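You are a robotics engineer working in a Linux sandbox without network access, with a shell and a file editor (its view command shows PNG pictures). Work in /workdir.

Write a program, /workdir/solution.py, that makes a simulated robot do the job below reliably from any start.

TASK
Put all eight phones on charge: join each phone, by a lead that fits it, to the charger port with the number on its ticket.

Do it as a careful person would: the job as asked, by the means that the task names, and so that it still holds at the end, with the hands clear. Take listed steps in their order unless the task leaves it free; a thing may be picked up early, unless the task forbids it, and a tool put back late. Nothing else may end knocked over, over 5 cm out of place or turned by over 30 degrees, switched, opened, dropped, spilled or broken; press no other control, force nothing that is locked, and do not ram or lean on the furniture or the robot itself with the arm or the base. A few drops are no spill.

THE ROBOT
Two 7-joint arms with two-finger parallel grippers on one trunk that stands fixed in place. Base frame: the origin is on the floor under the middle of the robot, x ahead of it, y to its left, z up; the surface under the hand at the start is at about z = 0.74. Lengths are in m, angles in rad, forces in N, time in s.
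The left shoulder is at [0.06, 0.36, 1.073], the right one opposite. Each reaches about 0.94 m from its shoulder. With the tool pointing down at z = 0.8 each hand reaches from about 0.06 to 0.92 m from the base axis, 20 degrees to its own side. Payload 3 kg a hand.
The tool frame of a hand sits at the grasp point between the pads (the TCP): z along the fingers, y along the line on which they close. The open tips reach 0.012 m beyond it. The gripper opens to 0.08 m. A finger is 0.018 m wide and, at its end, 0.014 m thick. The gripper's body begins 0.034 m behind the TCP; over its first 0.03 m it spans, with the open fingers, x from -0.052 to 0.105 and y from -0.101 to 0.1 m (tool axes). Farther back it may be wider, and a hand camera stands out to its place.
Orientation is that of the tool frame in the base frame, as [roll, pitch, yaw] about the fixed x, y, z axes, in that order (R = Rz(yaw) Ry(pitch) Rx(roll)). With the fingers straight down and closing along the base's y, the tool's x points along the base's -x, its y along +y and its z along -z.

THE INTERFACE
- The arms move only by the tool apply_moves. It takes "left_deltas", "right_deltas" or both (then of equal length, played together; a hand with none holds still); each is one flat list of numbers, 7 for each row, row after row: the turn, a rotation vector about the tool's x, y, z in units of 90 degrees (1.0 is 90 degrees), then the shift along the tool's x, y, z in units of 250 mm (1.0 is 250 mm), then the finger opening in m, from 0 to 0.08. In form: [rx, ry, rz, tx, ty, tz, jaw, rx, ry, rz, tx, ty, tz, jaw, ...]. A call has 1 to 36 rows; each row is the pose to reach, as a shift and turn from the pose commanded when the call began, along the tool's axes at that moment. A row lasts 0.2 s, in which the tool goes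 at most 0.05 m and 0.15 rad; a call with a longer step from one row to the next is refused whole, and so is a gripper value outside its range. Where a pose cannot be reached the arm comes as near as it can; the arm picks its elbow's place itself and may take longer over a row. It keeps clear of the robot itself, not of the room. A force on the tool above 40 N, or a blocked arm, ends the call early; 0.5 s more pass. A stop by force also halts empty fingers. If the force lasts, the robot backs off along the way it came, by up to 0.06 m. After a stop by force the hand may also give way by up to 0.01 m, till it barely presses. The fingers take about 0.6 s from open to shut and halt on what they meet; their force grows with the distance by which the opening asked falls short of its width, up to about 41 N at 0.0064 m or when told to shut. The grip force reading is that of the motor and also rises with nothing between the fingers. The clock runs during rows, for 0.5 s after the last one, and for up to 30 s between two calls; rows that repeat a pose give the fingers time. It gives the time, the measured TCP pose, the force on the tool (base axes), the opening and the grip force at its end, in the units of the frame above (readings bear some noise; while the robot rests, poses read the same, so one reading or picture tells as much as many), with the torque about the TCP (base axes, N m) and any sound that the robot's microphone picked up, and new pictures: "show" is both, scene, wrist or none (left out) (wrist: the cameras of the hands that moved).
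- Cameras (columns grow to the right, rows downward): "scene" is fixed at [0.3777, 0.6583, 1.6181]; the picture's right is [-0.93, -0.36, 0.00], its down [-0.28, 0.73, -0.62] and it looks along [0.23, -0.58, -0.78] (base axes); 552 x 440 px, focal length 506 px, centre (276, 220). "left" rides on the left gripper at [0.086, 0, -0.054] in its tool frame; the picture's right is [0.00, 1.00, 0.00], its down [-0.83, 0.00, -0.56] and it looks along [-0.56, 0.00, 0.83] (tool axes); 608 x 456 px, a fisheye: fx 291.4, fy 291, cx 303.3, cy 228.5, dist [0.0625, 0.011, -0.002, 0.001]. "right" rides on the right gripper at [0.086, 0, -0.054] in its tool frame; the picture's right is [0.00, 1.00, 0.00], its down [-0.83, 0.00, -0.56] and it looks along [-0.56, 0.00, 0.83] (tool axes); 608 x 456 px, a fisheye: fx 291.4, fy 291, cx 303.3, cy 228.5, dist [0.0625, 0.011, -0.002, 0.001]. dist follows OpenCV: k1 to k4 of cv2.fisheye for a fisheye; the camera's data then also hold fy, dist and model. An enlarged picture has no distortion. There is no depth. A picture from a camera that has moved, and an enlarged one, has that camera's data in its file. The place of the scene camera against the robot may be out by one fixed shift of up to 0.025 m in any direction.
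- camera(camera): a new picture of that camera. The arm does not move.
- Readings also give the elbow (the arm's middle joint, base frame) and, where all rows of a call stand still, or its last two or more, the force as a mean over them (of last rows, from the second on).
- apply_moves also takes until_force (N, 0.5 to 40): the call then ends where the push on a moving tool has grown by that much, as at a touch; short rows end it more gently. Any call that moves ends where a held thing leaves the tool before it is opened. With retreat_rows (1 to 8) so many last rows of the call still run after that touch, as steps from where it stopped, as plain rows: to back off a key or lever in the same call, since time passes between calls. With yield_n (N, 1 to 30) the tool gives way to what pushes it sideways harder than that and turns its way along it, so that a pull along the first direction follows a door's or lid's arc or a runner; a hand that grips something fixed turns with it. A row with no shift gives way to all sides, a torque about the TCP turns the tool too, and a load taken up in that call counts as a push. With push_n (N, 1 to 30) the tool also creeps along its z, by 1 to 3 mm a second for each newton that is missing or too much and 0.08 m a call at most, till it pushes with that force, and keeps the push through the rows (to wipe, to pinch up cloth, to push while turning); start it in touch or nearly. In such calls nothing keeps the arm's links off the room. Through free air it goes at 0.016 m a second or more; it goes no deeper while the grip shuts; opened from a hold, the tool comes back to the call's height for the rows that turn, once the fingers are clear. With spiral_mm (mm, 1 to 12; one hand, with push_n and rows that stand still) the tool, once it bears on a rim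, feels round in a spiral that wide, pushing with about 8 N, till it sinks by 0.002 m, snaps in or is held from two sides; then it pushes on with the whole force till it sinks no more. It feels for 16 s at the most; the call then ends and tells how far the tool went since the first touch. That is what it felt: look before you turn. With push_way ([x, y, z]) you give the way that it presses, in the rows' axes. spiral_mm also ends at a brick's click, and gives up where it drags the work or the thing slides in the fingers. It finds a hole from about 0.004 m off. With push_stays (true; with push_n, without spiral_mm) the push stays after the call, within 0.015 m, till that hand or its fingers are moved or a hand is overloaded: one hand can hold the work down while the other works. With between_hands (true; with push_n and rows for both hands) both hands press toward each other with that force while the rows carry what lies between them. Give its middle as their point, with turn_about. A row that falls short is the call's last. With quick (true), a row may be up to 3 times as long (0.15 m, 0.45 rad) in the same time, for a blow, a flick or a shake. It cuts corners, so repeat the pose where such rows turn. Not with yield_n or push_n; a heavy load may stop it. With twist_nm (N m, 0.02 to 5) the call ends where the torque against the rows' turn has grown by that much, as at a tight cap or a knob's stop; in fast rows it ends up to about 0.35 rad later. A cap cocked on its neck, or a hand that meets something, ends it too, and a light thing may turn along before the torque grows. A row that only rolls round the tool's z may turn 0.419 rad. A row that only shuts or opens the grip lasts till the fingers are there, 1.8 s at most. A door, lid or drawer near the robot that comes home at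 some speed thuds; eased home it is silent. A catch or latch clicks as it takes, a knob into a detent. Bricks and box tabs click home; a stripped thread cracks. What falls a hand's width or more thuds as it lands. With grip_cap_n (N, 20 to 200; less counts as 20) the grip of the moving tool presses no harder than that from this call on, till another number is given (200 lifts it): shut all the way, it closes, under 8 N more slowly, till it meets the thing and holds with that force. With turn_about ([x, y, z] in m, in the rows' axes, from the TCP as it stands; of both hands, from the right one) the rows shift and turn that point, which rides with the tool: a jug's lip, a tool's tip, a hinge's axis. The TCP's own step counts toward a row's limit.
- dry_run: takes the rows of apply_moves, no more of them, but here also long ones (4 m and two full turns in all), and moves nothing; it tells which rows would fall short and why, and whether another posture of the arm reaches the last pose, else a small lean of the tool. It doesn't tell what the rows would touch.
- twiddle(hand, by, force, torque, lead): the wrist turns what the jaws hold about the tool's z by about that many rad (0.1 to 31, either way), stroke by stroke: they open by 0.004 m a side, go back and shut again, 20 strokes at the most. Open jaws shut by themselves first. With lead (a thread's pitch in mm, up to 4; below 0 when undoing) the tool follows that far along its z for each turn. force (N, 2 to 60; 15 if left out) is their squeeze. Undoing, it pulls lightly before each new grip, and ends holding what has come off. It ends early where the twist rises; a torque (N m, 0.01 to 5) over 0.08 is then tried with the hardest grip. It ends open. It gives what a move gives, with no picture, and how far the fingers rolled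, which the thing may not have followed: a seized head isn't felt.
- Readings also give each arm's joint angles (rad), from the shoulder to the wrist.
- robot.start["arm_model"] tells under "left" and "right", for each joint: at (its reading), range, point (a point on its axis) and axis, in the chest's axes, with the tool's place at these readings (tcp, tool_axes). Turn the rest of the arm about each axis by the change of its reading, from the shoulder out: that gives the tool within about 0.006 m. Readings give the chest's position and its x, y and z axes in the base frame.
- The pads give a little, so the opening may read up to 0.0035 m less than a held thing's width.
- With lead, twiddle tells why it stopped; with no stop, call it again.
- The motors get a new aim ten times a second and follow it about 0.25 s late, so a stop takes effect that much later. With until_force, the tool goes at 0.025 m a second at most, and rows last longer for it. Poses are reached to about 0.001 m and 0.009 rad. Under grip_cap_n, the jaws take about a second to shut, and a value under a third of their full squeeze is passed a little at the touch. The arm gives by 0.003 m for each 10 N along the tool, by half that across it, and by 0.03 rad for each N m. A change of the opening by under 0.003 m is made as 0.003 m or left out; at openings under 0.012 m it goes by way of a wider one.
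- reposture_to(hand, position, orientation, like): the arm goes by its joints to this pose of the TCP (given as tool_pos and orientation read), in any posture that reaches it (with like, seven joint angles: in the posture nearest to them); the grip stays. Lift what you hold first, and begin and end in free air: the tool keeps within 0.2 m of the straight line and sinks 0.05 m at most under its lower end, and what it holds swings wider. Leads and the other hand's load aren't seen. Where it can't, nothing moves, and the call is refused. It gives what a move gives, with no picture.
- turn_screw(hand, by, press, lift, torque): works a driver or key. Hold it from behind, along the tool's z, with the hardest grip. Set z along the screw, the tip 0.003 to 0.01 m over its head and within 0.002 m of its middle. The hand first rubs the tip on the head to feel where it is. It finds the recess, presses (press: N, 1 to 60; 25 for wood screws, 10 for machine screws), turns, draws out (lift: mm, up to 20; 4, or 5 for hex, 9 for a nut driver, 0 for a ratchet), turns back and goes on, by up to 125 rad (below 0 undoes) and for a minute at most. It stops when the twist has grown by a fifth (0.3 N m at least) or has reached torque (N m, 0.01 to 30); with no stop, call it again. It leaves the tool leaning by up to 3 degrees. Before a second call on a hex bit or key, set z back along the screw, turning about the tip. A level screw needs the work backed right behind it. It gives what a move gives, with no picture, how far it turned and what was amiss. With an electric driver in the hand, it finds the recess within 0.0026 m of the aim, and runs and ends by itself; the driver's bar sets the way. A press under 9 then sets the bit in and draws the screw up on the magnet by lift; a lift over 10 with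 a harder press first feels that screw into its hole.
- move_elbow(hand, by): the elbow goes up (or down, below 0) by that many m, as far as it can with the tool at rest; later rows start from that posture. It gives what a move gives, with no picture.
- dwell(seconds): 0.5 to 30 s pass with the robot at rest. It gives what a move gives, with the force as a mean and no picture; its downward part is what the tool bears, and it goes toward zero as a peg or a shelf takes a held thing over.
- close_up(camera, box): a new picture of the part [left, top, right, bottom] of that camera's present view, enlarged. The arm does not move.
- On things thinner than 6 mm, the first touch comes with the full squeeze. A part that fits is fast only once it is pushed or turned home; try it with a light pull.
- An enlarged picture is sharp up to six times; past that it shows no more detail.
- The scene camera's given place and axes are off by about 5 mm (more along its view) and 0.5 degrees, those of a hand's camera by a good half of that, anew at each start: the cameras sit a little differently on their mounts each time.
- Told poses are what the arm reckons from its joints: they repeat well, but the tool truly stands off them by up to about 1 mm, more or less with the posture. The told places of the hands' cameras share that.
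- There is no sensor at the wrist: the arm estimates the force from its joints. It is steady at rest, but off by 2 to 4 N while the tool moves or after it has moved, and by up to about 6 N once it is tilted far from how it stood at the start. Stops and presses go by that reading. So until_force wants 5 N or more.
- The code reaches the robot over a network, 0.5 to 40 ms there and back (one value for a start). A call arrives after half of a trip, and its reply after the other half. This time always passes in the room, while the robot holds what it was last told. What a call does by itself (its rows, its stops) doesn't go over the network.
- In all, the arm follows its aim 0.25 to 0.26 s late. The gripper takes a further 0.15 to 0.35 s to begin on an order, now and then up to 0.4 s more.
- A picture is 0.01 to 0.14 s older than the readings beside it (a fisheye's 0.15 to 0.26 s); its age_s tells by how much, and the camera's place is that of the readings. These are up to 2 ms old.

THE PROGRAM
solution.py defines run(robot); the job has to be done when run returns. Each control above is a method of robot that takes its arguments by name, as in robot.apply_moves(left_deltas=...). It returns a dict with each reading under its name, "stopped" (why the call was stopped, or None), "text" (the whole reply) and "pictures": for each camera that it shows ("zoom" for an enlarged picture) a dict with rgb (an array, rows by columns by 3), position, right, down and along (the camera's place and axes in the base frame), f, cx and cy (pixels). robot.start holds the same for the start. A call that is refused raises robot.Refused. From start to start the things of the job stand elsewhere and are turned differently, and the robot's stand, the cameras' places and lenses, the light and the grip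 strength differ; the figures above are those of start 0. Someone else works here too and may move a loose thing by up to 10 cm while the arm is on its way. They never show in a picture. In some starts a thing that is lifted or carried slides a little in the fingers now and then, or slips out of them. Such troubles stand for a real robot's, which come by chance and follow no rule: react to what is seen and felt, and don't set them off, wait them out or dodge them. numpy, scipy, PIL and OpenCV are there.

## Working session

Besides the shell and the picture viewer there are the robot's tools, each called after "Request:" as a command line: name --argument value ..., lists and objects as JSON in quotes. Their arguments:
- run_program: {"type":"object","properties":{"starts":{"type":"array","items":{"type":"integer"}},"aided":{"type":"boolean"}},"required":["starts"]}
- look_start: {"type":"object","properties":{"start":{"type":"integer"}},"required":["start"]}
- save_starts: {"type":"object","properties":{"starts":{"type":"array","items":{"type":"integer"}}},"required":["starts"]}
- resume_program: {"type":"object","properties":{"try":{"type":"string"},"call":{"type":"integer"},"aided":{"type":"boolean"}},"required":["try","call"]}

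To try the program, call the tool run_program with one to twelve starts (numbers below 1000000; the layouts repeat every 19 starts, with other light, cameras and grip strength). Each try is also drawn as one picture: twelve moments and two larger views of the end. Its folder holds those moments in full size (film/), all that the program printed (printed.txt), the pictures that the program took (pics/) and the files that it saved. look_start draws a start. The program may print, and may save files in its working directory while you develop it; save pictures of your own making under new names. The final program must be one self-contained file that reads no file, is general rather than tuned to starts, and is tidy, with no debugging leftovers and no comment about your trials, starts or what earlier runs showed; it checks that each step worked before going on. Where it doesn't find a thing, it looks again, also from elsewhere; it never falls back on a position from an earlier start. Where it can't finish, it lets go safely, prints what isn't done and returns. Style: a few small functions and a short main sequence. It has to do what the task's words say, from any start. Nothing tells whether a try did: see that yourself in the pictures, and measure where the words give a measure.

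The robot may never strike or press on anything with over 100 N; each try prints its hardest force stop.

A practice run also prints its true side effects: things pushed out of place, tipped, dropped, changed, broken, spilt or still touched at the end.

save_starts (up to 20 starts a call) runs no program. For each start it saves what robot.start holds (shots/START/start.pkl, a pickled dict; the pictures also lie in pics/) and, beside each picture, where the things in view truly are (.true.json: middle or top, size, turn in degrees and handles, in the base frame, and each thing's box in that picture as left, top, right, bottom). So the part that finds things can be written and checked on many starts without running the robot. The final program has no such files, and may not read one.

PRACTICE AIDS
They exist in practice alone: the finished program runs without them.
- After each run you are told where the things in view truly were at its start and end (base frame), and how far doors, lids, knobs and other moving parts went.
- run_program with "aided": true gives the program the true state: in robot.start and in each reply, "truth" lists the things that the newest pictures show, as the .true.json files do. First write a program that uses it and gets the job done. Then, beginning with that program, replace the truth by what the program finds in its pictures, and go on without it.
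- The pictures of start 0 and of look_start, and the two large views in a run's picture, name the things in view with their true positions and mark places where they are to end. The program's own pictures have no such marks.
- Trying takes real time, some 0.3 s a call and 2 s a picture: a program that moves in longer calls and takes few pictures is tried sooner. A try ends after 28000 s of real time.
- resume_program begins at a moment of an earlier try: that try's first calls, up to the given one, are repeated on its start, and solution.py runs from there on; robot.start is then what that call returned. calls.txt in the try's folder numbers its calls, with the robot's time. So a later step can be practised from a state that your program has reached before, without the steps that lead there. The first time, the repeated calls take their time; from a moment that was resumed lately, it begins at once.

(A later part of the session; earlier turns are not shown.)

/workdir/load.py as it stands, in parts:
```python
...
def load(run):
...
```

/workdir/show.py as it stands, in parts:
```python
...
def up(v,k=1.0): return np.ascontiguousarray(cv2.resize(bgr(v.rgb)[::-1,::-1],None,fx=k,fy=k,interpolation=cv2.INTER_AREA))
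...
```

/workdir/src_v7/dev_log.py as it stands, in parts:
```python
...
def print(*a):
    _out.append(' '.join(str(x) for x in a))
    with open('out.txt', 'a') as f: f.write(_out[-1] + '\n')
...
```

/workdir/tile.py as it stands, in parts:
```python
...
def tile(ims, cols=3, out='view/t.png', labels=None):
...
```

```bash
cd /workdir; ls runs | tail -8; ls runs/053_start51
```

```text
051_start39
052_start32
053_start41
053_start42
053_start43
053_start44
053_start51
053_start58
calls.txt
film
film.png
log.pkl
out.txt
pics
printed.txt
solution.py
state.pkl
```

```bash
cd /workdir && sed -n '/^#55 /,/^#86 /p' runs/053_start51/out.txt | cut -c1-200 | grep -v '^choices' | head -90; cat show.py | head -40; cat dv.py
```

```text
#55 leads 544 [('A*r', 26)] 1
way grip ['grip', 'grip', 'start over'] 0 [0.0957 0.3596 0.0047] 2.09
close round 1 at [0.0963 0.3594 0.0053] d [ 0.7 -0.2  0.6] hd 2.09 yaw 1.85 roll 1.38 pitch 0.01 low -0.3 score 0.43 [0.43, 0.43, 0.43, 0.43, 0.43, 0.43]
down [ 0.2 -0.3  0.1] False depth 4.6
width 8.8 of 11.0
#57 port lift 0.4 aside -0.6 score 0.10 0.0088
push 9 True [-0.6 -0.8  4.4] []
push 24 False [18.9 -3.8 10.9] []
#59 port lift 0.6 aside -0.5 score 0.08 0.0088
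reseat [ 0.1  0.3 10.1] 0.0027
drawn [ 0.1  0.3 10.1]
#61 port lift 0.4 aside -0.7 score 0.20 0.0088
touch [-2.  12.9  3.4]
swept [ -3.2 -13.7   2.7]
push 9 False [15.8  0.3  0.2] []
push 24 False [15.8  0.3  0.1] []
#64 port lift 0.2 aside -0.6 score 0.23 0.0088
reseat [-1.4  1.4 10.4] 0.0027
drawn [-1.4  1.4 10.4]
#66 port lift 0.6 aside -0.8 score 0.19 0.0088
touch [  3.8 -12.6   1.2]
swept [ 3.  12.9  2. ]
push 9 False [15.6 -0.3  0.1] []
push 24 False [15.7 -0.3  0.2] []
#69 port lift 1.2 aside -0.5 score 0.13 0.0088
reseat [-0.9  0.8  9.7] 0.0031
drawn [-0.9  0.8  9.7]
helper [-0.3 -0.4 -0.3] False roll 0.00
helper width 8.8
turned [0.  0.7 0.2] width 8.8
regripped 8.8
#73 port lift 1.2 aside -0.7 score 0.11 0.0088
push 9 False [15.3 -0.1 -0.1] []
push 24 False [15.4 -0.1 -0. ] []
#75 port lift 1.4 aside -0.5 score 0.12 0.0088
reseat [-1.5  1.   9.5] 0.0031
drawn [-1.5  1.   9.5]
#77 port lift 0.8 aside -0.3 score 0.09 0.0088
touch [-3.8 12.6  3.2]
swept [ -5.  -13.3   1.9]
push 9 False [15.4  0.5 -0. ] []
push 24 False [15.4  0.5 -0.1] []
#80 port lift 0.8 aside -0.9 score 0.07 0.0088
reseat [0.2 2.3 8.3] 0.002
drawn [0.2 2.3 8.3]
  !! 790.0 right [ 0.0767 -0.0469  0.2679] stopped in row 5 (right hand): the force on the tool passed its limit at 48 N (the readings are from after the stop); the commanded pose is now the measured 
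the left hand did not get to [0.051 0.044 0.12 ]: out of reach; looking again
put (0.08+0.36j) 0.5 0.0
#82 leads 806 [('A*r', 26)] 1
way grip ['grip', 'grip', 'start over'] 0 [0.083  0.3651 0.0047] 0.16
close round 1 at [0.0832 0.3647 0.0049] d [ 0.1 -0.4  0.2] hd 0.16 yaw 0.16 roll 1.54 pitch -0.01 low -1.0 score 0.35 [0.35, 0.35, 0.35, 0.34, 0.35, 0.35]
down [ 0.3 -0.9 -0. ] False depth 4.2
width 8.8 of 9.7
the left hand did not get to [0.051 0.044 0.12 ]: out of reach; looking again
put (0.08+0.36j) 0.5 0.0
#84 leads 838 [('A*r', 18)] 1
way pull ['grip', 'pull', 'start over'] 1 [0.0813 0.3649 0.0047] 0.37
drag [0.522+0.j    0.039+0.346j 0.698+0.j    0.02 +0.34j  0.663+0.j   ]
cable 0.0124 0.002
#86 leads 858 [('A*r', 26)] 1
from dplugs import *
import sys
S.note=lambda *a:None
def omap(e,step=0.0005):
    ys=np.sort(e[1]*np.array([0.1 if len(e)<7 else -0.03,0.57])); return S.Map(e[2],[-0.21,ys[0]],[0.3,ys[1]])
def up(v,k=1.0): return np.ascontiguousarray(cv2.resize(bgr(v.rgb)[::-1,::-1],None,fx=k,fy=k,interpolation=cv2.INTER_AREA))
def R(name): return sorted(glob.glob(f'/workdir/runs/{name}'+('' if 'start' in name else '*')))[0]
if __name__=='__main__':
    L=load(R(sys.argv[1])); tags=sys.argv[2].split(','); ims=[]; lab=[]
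    k=float(sys.argv[4]) if len(sys.argv)>4 else 0.7
    lo,hi=(map(int,sys.argv[5].split(':')) if len(sys.argv)>5 else (0,9999))
    for n,e in enumerate(L):
        if e[0] not in tags or not lo<=n<hi: continue
        if e[0]=='over':
            d=next((x for x in L[n+1:n+3] if x[0] in ('drag','over')),None); d=d if d and d[0]=='drag' else None
            ims.append(draw(omap(e),e[3],[getattr(l,'path',l) for l in e[4]]+([S.spot(np.array([d[1],d[3]]))] if d else []),scale=0.6*k,marks=[S.spot(d[1])] if d else []))
        else: ims.append(up(e[1],k))
        lab.append(n)
    tile(ims,int(sys.argv[3]),labels=lab)
from show import *
# dv.py run:idx,idx ... -> tiles
ims=[];lab=[]
k=float(sys.argv[1]); cols=int(sys.argv[2])
for a in sys.argv[3:]:
    r,ix=a.split(':'); L=load(R(r))
    for n in map(int,ix.split(',')):
        e=L[n]
        if e[0]=='over':
            d=next((x for x in L[n+1:n+3] if x[0] in ('drag','over')),None); d=d if d and d[0]=='drag' else None
            ims.append(draw(omap(e),e[3],[getattr(l,'path',l) for l in e[4]]+([S.spot(np.array([d[1],d[3]]))] if d else []),scale=0.6*k,marks=[S.spot(d[1])] if d else []))
        else: ims.append(up(e[1],k))
        lab.append(f'{r[-2:]}:{n}')
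tile(ims,cols,labels=lab)
```

```bash
cd /workdir && python dv.py 0.7 4 053_start51:54,55,57,58,59,60,61,62,63,65,72,81
```

```text
(no output)
```

View /workdir/view/t.png

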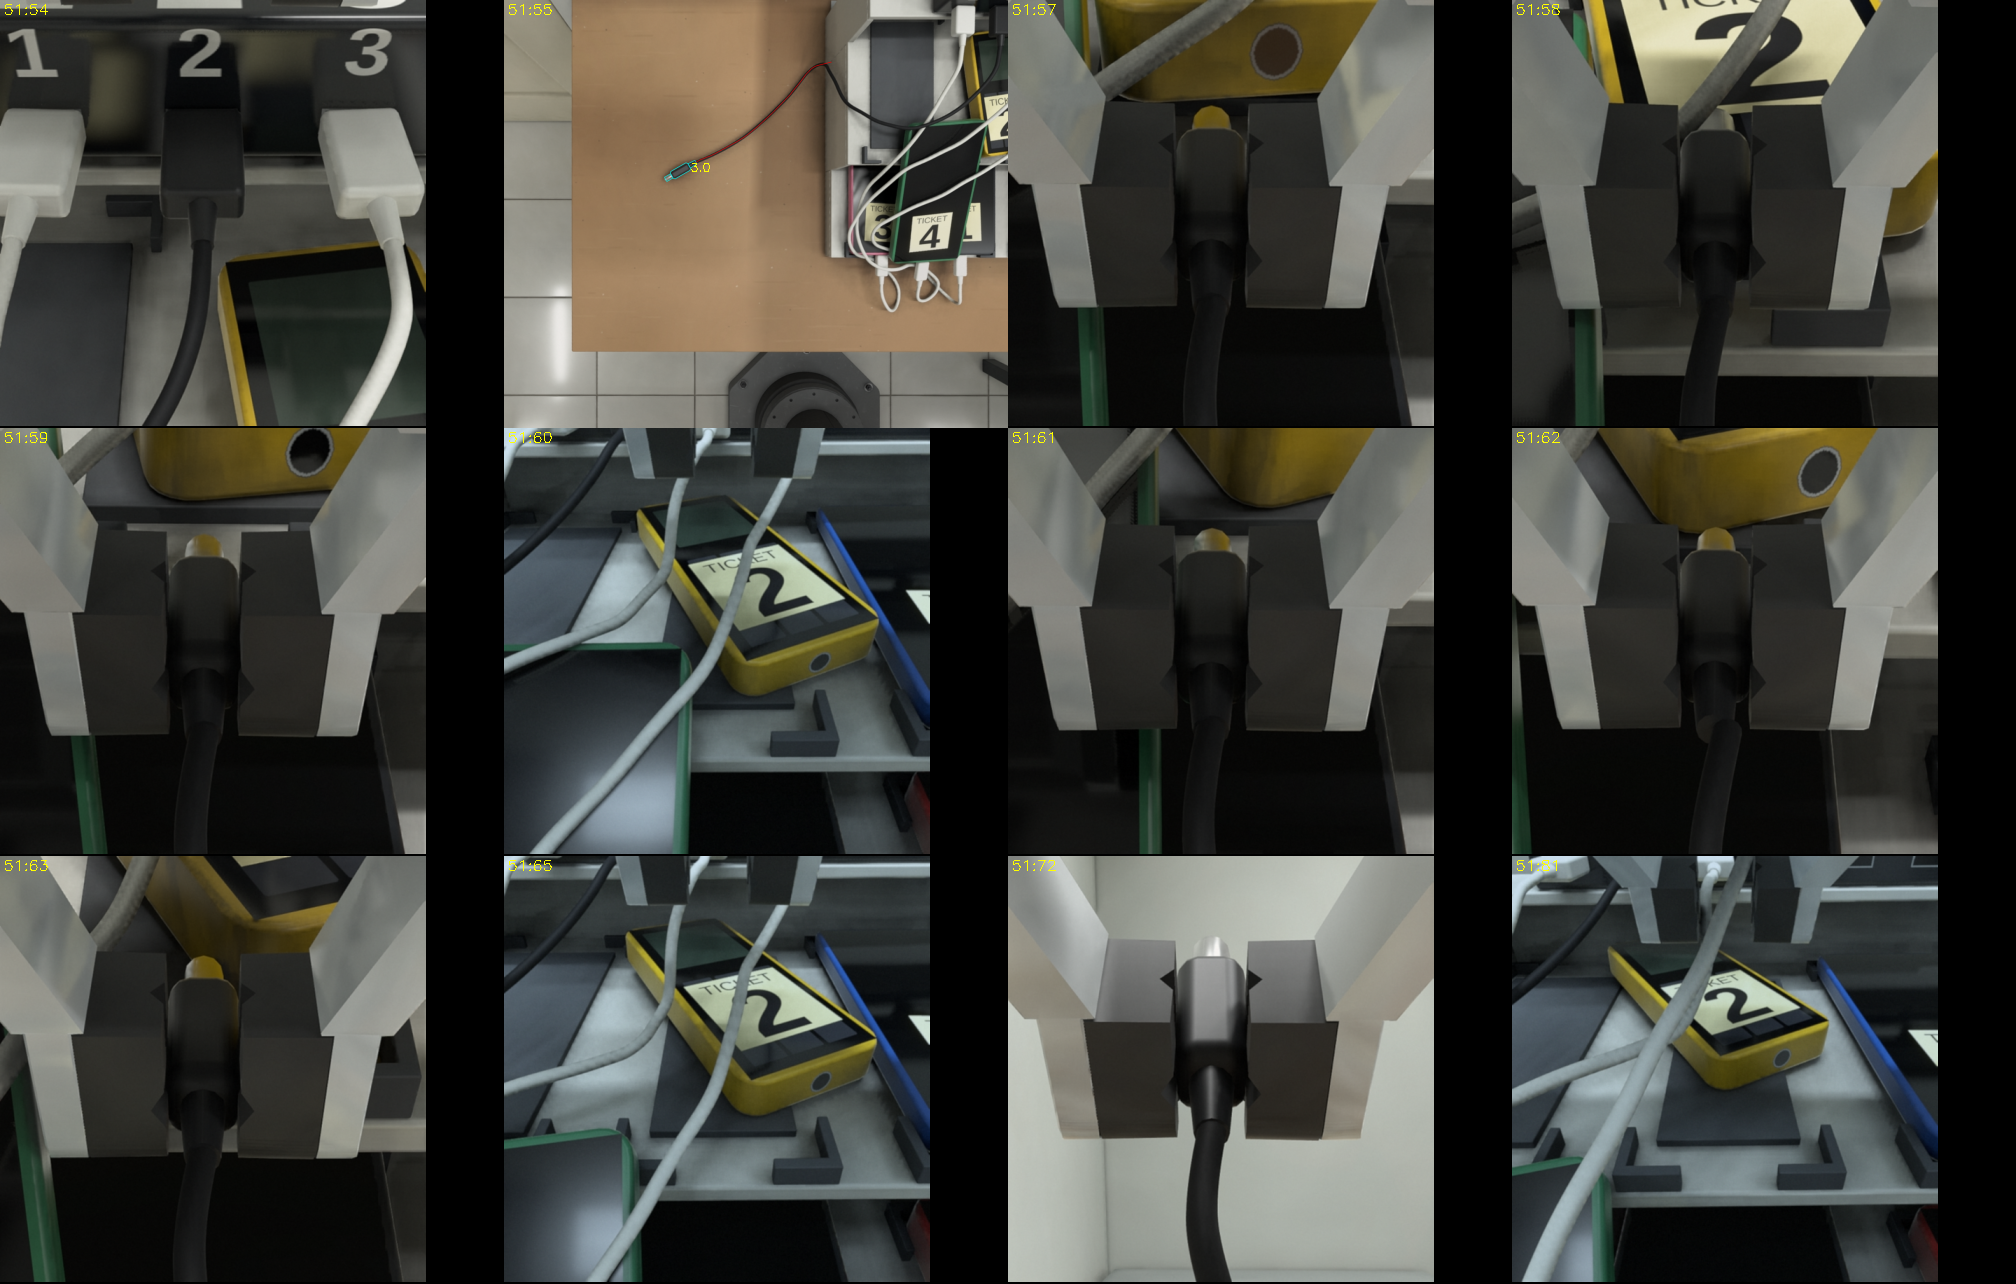

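```bash
cd /workdir && python lg.py 053_start43 | cut -c1-330; grep -n "check\|seated\|STRUCK\|ASKEW" runs/053_start43/out.txt | cut -c1-80 | tail -52 | paste - - | cut -c1-140
```

```text
##### 053_start43

#8 t78 AC,AC,AC,Ar GRIP(0.10,0.37,-0.37) A w14.9 h0.14+0.4 #11 L-1.2 y-0.0 s2.7 IN40
#13 t126 AC,AC,A*C,Ar GRIP(0.11,0.39,1.59) C w10.9 #15 L1.0 y-0.0 s0.6 IN41
#17 t168 AC,AC,Ar PULL(0.26,0.45,-0.09) c1 0.22,0.45>0.16,0.34 cw1.7
#19 t193 AC,AC,Ar GRIP(0.22,0.35,0.18) A s0.51 w14.9 h0.12+0.4 #22 L0.0 y0.1 s2.1 IN20
#24 t237 AC,AC,A*r GRIP(0.10,0.39,1.99) r sk-0.1 r-0.20 s0.40 w8.6 #26 L1.2 y-0.1 s1.3 IN21
#28 t278 AC,AC PULL(0.25,0.28,0.36) c2 0.15,0.32>0.12,0.40 cw1.0
#30 t299 AC,AC PULL(0.20,0.32,-0.04) c1 0.15,0.34>0.14,0.38 cw1.7
#32 t323 AC,AC GRIP(0.18,0.33,-0.25) A w14.9 h0.12+0.4 #35 L0.2 y-0.3 s3.1 IN30
#37 t367 AC,A*C GRIP(0.10,0.41,2.5) C sk-3.1 w10.9 put
#39 t400 AC,A*C GRIP(0.09,0.40,2.16) C sk-0.3 w10.9 #41 L0.8 y-0.2 s-2. IN31
#43 t440 AC GRIP(0.16,0.29,0.22) A sk0.5 w15.2 h0.12+0.4 #46 L2.4 y-0.4 | !! 471.1 left [0.1927 0.1115 0.1435] stopped in row 6 (left hand): the force on the tool changed by as much as s-1.2 NO24:2. IN10
#48 t484 A*C! GRIP(0.01,0.21,2.68) C sk2.0 r-0.69 p-0.13 low6.1 s0.23 | the plug is no longer where it was seen
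#50 t502 A*C! START(0.18,0.21,0.17) | fetch back [True, False] | unplug [-0.4  1.3  7.1] | unplug [ 0.3  0.1 -0.4] | unplug 0.0152 | !! 516.4 left [0.1831 0.1126 0.1429] None ['heard: pop'] h0.12+0.4 #53 L-0.6 y-0.0 s2.6 IN10
#62 t548 A*C GRIP(0.09,0.41,1.91) C sk-0.1 r0.07 w11.2 #64 L-0.2 y-0.2 s0.1 IN11
#75 t594 AC,AC,AC,Ar GRIP(0.12,-0.42,-0.35) A dn-0.1 w14.9 h0.12-0.39 #78 L0.2 y0.1 s2.1 IN50
#80 t639 AC,AC,A*C,Ar GRIP(0.10,-0.37,-1.52) C w10.9 #82 L0.6 y-0.0 s3.5 IN51
#84 t678 AC,AC,Ar GRIP(0.21,-0.30,-0.09) A w14.9 h0.12-0.4 #87 L-0.6 y-0.1 s2.4 IN70
#89 t722 AC,A*C,Ar GRIP(0.12,-0.36,-1.21) C w10.9 #91 L0.8 y-0.1 s2.5 IN71
#93 t761 AC,Ar PULL(0.24,-0.25,-0.34) c22 0.04,-0.23>-0.08,-0.46 cw2.3
#95 t787 AC,Ar GRIP(0.07,-0.30,0.6) A w14.9 h0.12-0.4 #98 L0.6 y0.2? s3.5 IN80
#100 t829 A*C,Ar GRIP(0.10,-0.38,-1.47) C w10.9 #102 L0.8 y-0.2 s2. IN81
#104 t869 Ar PULL(0.08,-0.22,-0.2) c12 -0.06,-0.17>-0.06,-0.36 cw2.3 | !! 882.8 right [-0.0402 -0.2916  0.0365] stopped in row 9 (right hand): the force on the tool passed its limit | the right hand did not get to [-0.06  -0.36   0.025]: stopped in row 9 (right hand): the force on the tool pas put
#112 t903 Ar GRIP(0.21,-0.43,-0.64) A s0.57 w15.2 h0.12-0.4 #115 L0.0 y0.2 s3.2 IN60
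#117 t946 A*r GRIP(0.09,-0.39,-1.49) r r0.25 s0.39 w11.6 #119 L-0.1 y0.1 s4.8 IN61 | All eight phones are on charge.
166:check 3 0 0.28 [0.     0.0009 0.0003]	167:seated 0.34 0.16
168:check 3 1 0.36 [ 0.     -0.0001  0.0004]	169:seated 0.35 0.1
170:check 1 0 0.26 [ 0.    -0.001 -0.   ]	171:seated 0.3 0.14
172:check 1 1 0.43 [ 0.     -0.0004  0.0004]	173:seated 0.4 0.14
257:check 5 0 0.28 [ 0.     -0.0006  0.0002]	258:seated 0.37 0.15
259:check 5 1 0.36 [0.     0.0003 0.0006]	260:seated 0.37 0.11
261:check 7 0 0.23 [ 0.     -0.0013  0.0004]	262:seated 0.34 0.16
263:check 7 1 0.35 [ 0.     -0.0002  0.0007]	264:seated 0.24 0.14
265:check 8 0 0.28 [ 0.      0.     -0.0003]	266:seated 0.11 0.16
267:check 8 1 0.39 [ 0.     -0.0018 -0.0004]	268:seated 0.07 0.07
289:check 5 0 0.29 [ 0.     -0.0008  0.0002]	290:seated 0.36 0.17
291:check 5 1 0.35 [ 0.     -0.      0.0004]	292:seated 0.38 0.11
293:check 7 0 0.26 [0.     0.0006 0.0002]	294:seated 0.28 0.2
295:check 7 1 0.28 [ 0.     -0.0003  0.0006]	296:seated 0.25 0.15
297:check 8 0 0.28 [ 0.     -0.0004 -0.0003]	298:seated 0.12 0.17
299:check 8 1 0.57 [ 0.     -0.001  -0.0005]	300:seated 0.07 0.08
301:check 6 0 0.17 [ 0.      0.002  -0.0011]	302:seated -0.03 -0.03
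303:check 6 1 0.18 [ 0.      0.0003 -0.    ]	304:seated 0.13 0.03
305:check 4 0 0.29 [0.     0.0014 0.0006]	306:seated 0.29 0.18
307:check 4 1 0.45 [ 0.      0.0024 -0.0024]	308:seated 0.05 0.07
309:check 2 0 0.18 [ 0.      0.001  -0.0022]	310:seated -0.04 -0.02
311:check 2 1 0.16 [0.     0.0002 0.0006]	312:seated -0.0 0.02
313:check 3 0 0.26 [0.     0.0009 0.0007]	314:seated 0.35 0.16
315:check 3 1 0.35 [ 0.     -0.0002  0.0009]	316:seated 0.3 0.1
317:check 1 0 0.26 [ 0.     -0.001   0.0003]	318:seated 0.33 0.15
319:check 1 1 0.44 [ 0.     -0.0003  0.0011]	320:seated 0.42 0.14
```

```bash
cd /workdir && python dv.py 0.7 4 053_start51:42,47,48,50,51 053_start43:96,104,105
```

```text
Traceback (most recent call last):
  File "/workdir/dv.py", line 12, in <module>
    else: ims.append(up(e[1],k))
                     ~~^^^^^^^^
  File "/workdir/show.py", line 6, in up
    def up(v,k=1.0): return np.ascontiguousarray(cv2.resize(bgr(v.rgb)[::-1,::-1],None,fx=k,fy=k,interpolation=cv2.INTER_AREA))
                                                                ^^^^^
AttributeError: 'numpy.complex128' object has no attribute 'rgb'
```

View /workdir/view/t.png

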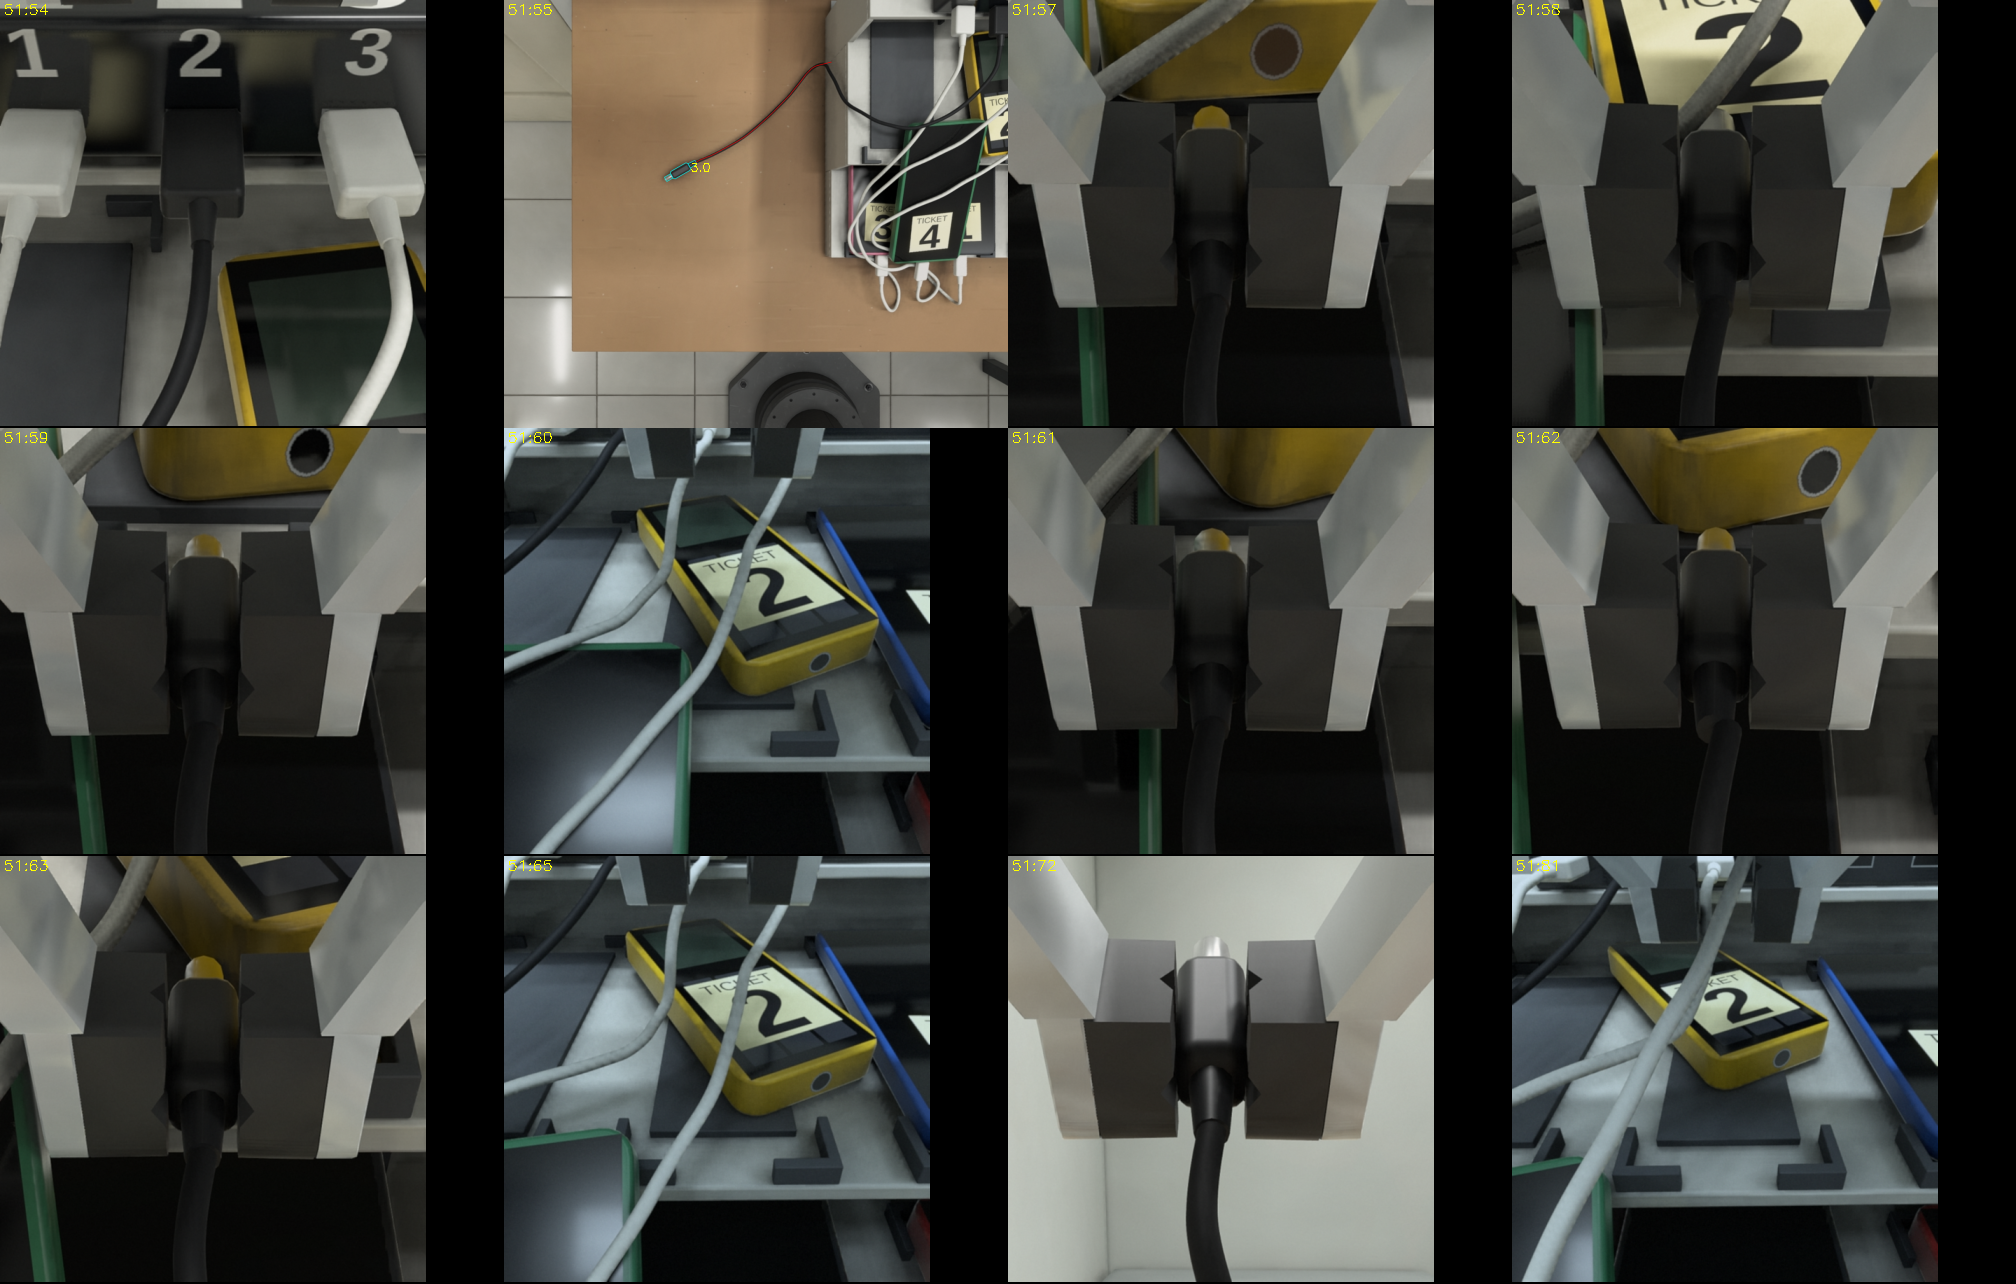

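```bash
cd /workdir && python dv.py 0.8 4 053_start51:35,42,48,50 053_start43:93,95,104,112
```

```text
(no output)
```

View /workdir/view/t.png

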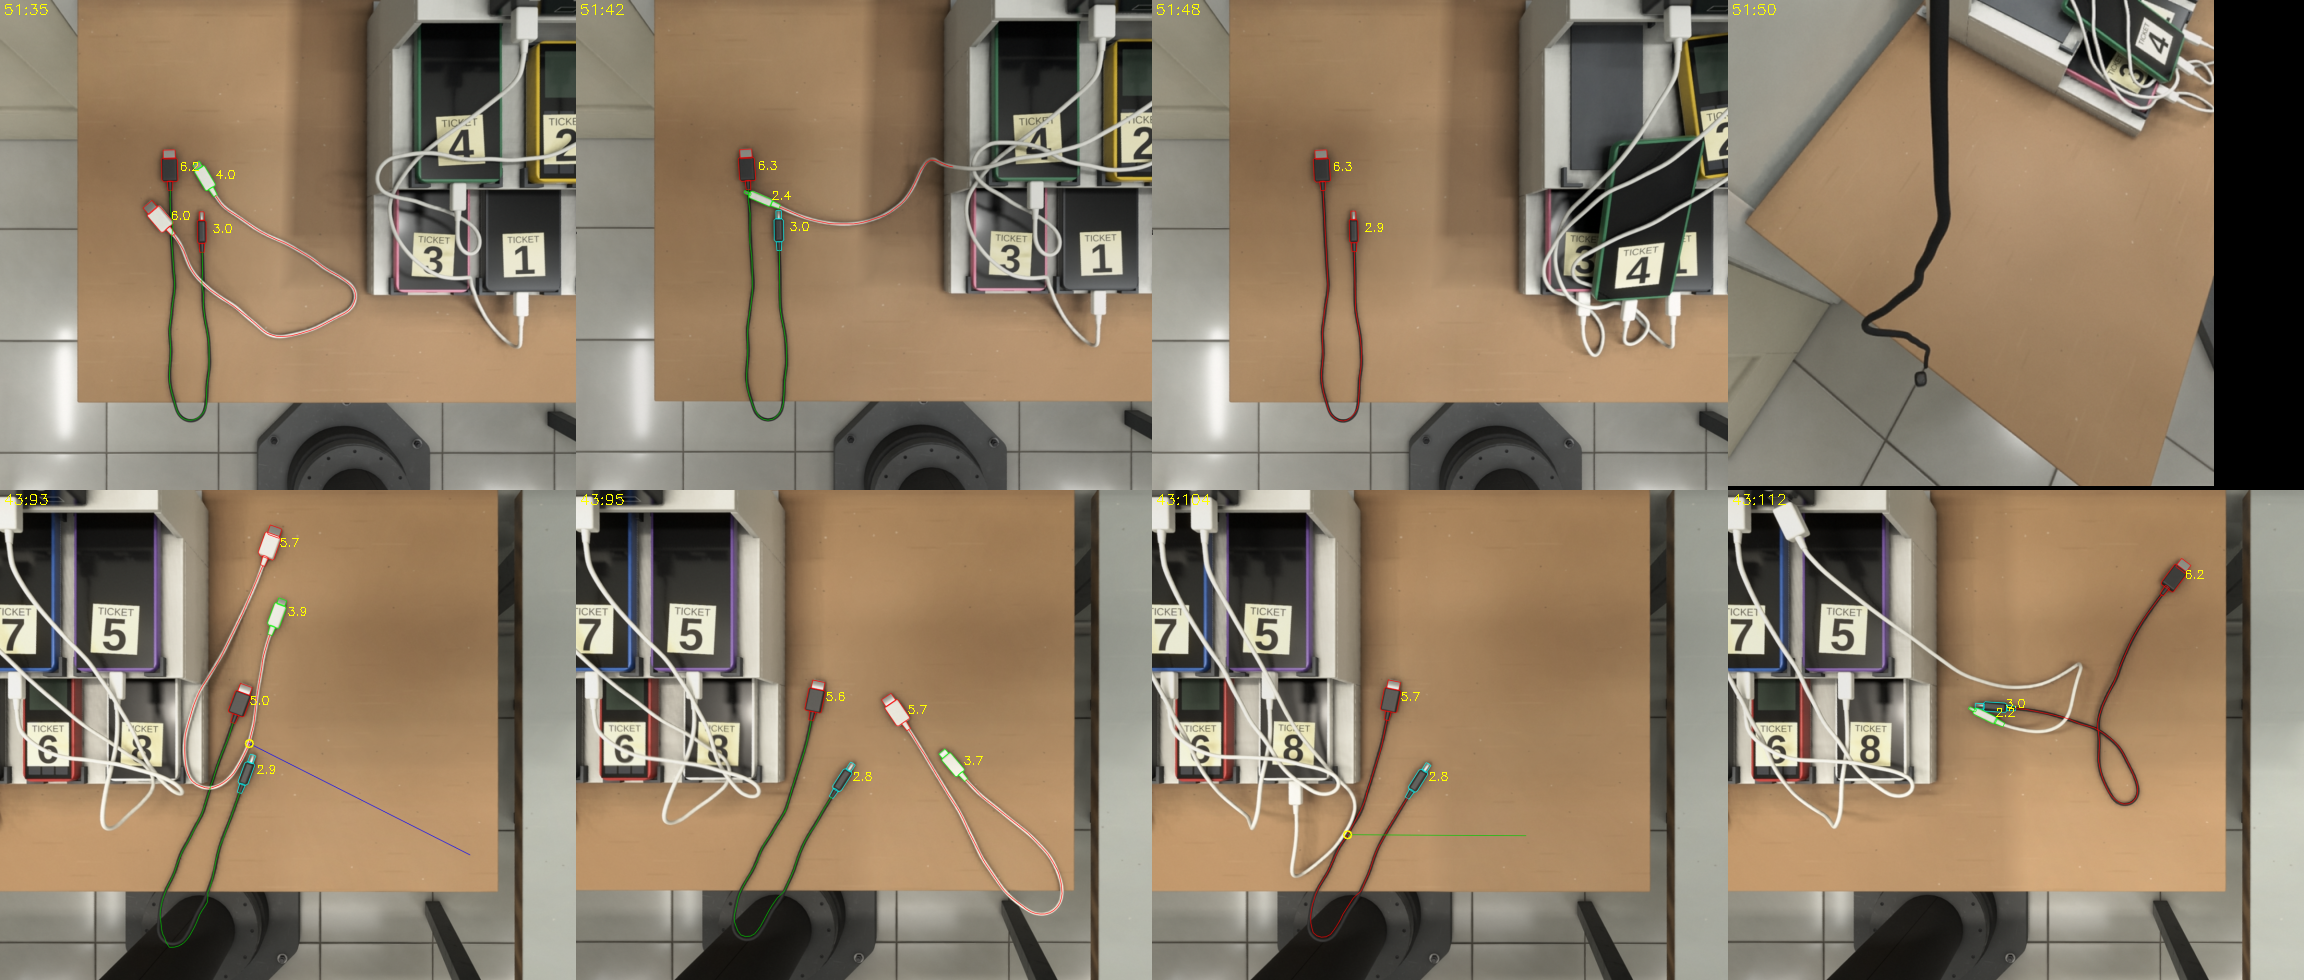

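```bash
cd /workdir && cat rv.py && python - <<'E'
from show import *
ims=[];lab=[]
for d in sorted(glob.glob('runs/044_*'))+sorted(glob.glob('runs/030_*')):
    try: L=load(d)
    except Exception as e: print(d,e); continue
    rv=[(n,e) for n,e in enumerate(L) if e[0]=='rackview'][-2:]
    for n,e in rv:
        ims.append(up(e[1],0.55)); lab.append(d[5:8]+'/'+d[-2:]+':%d'%n)
tile(ims,6,labels=lab)
E
```

```text
from show import *
ims=[];lab=[]
for r in sorted(glob.glob(f'/workdir/runs/{sys.argv[1]}*')):
    if len(sys.argv)>2 and r.split('start')[1] not in sys.argv[2:]: continue
    if not os.path.exists(r+'/log.pkl'): continue
    vs=[(n,e) for n,e in enumerate(load(r)) if e[0]=='rackview']
    for n,e in vs[1:] if len(vs)>2 else vs: ims.append(up(e[1],0.8)); lab.append(f"{r.split('start')[1]}:{n}")
tile(ims,4,labels=lab)
runs/030_start25 [Errno 2] No such file or directory: 'runs/030_start25/log.pkl'
runs/030_start26 [Errno 2] No such file or directory: 'runs/030_start26/log.pkl'
runs/030_start27 [Errno 2] No such file or directory: 'runs/030_start27/log.pkl'
runs/030_start29 [Errno 2] No such file or directory: 'runs/030_start29/log.pkl'
runs/030_start31 [Errno 2] No such file or directory: 'runs/030_start31/log.pkl'
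runs/030_start33 [Errno 2] No such file or directory: 'runs/030_start33/log.pkl'
```

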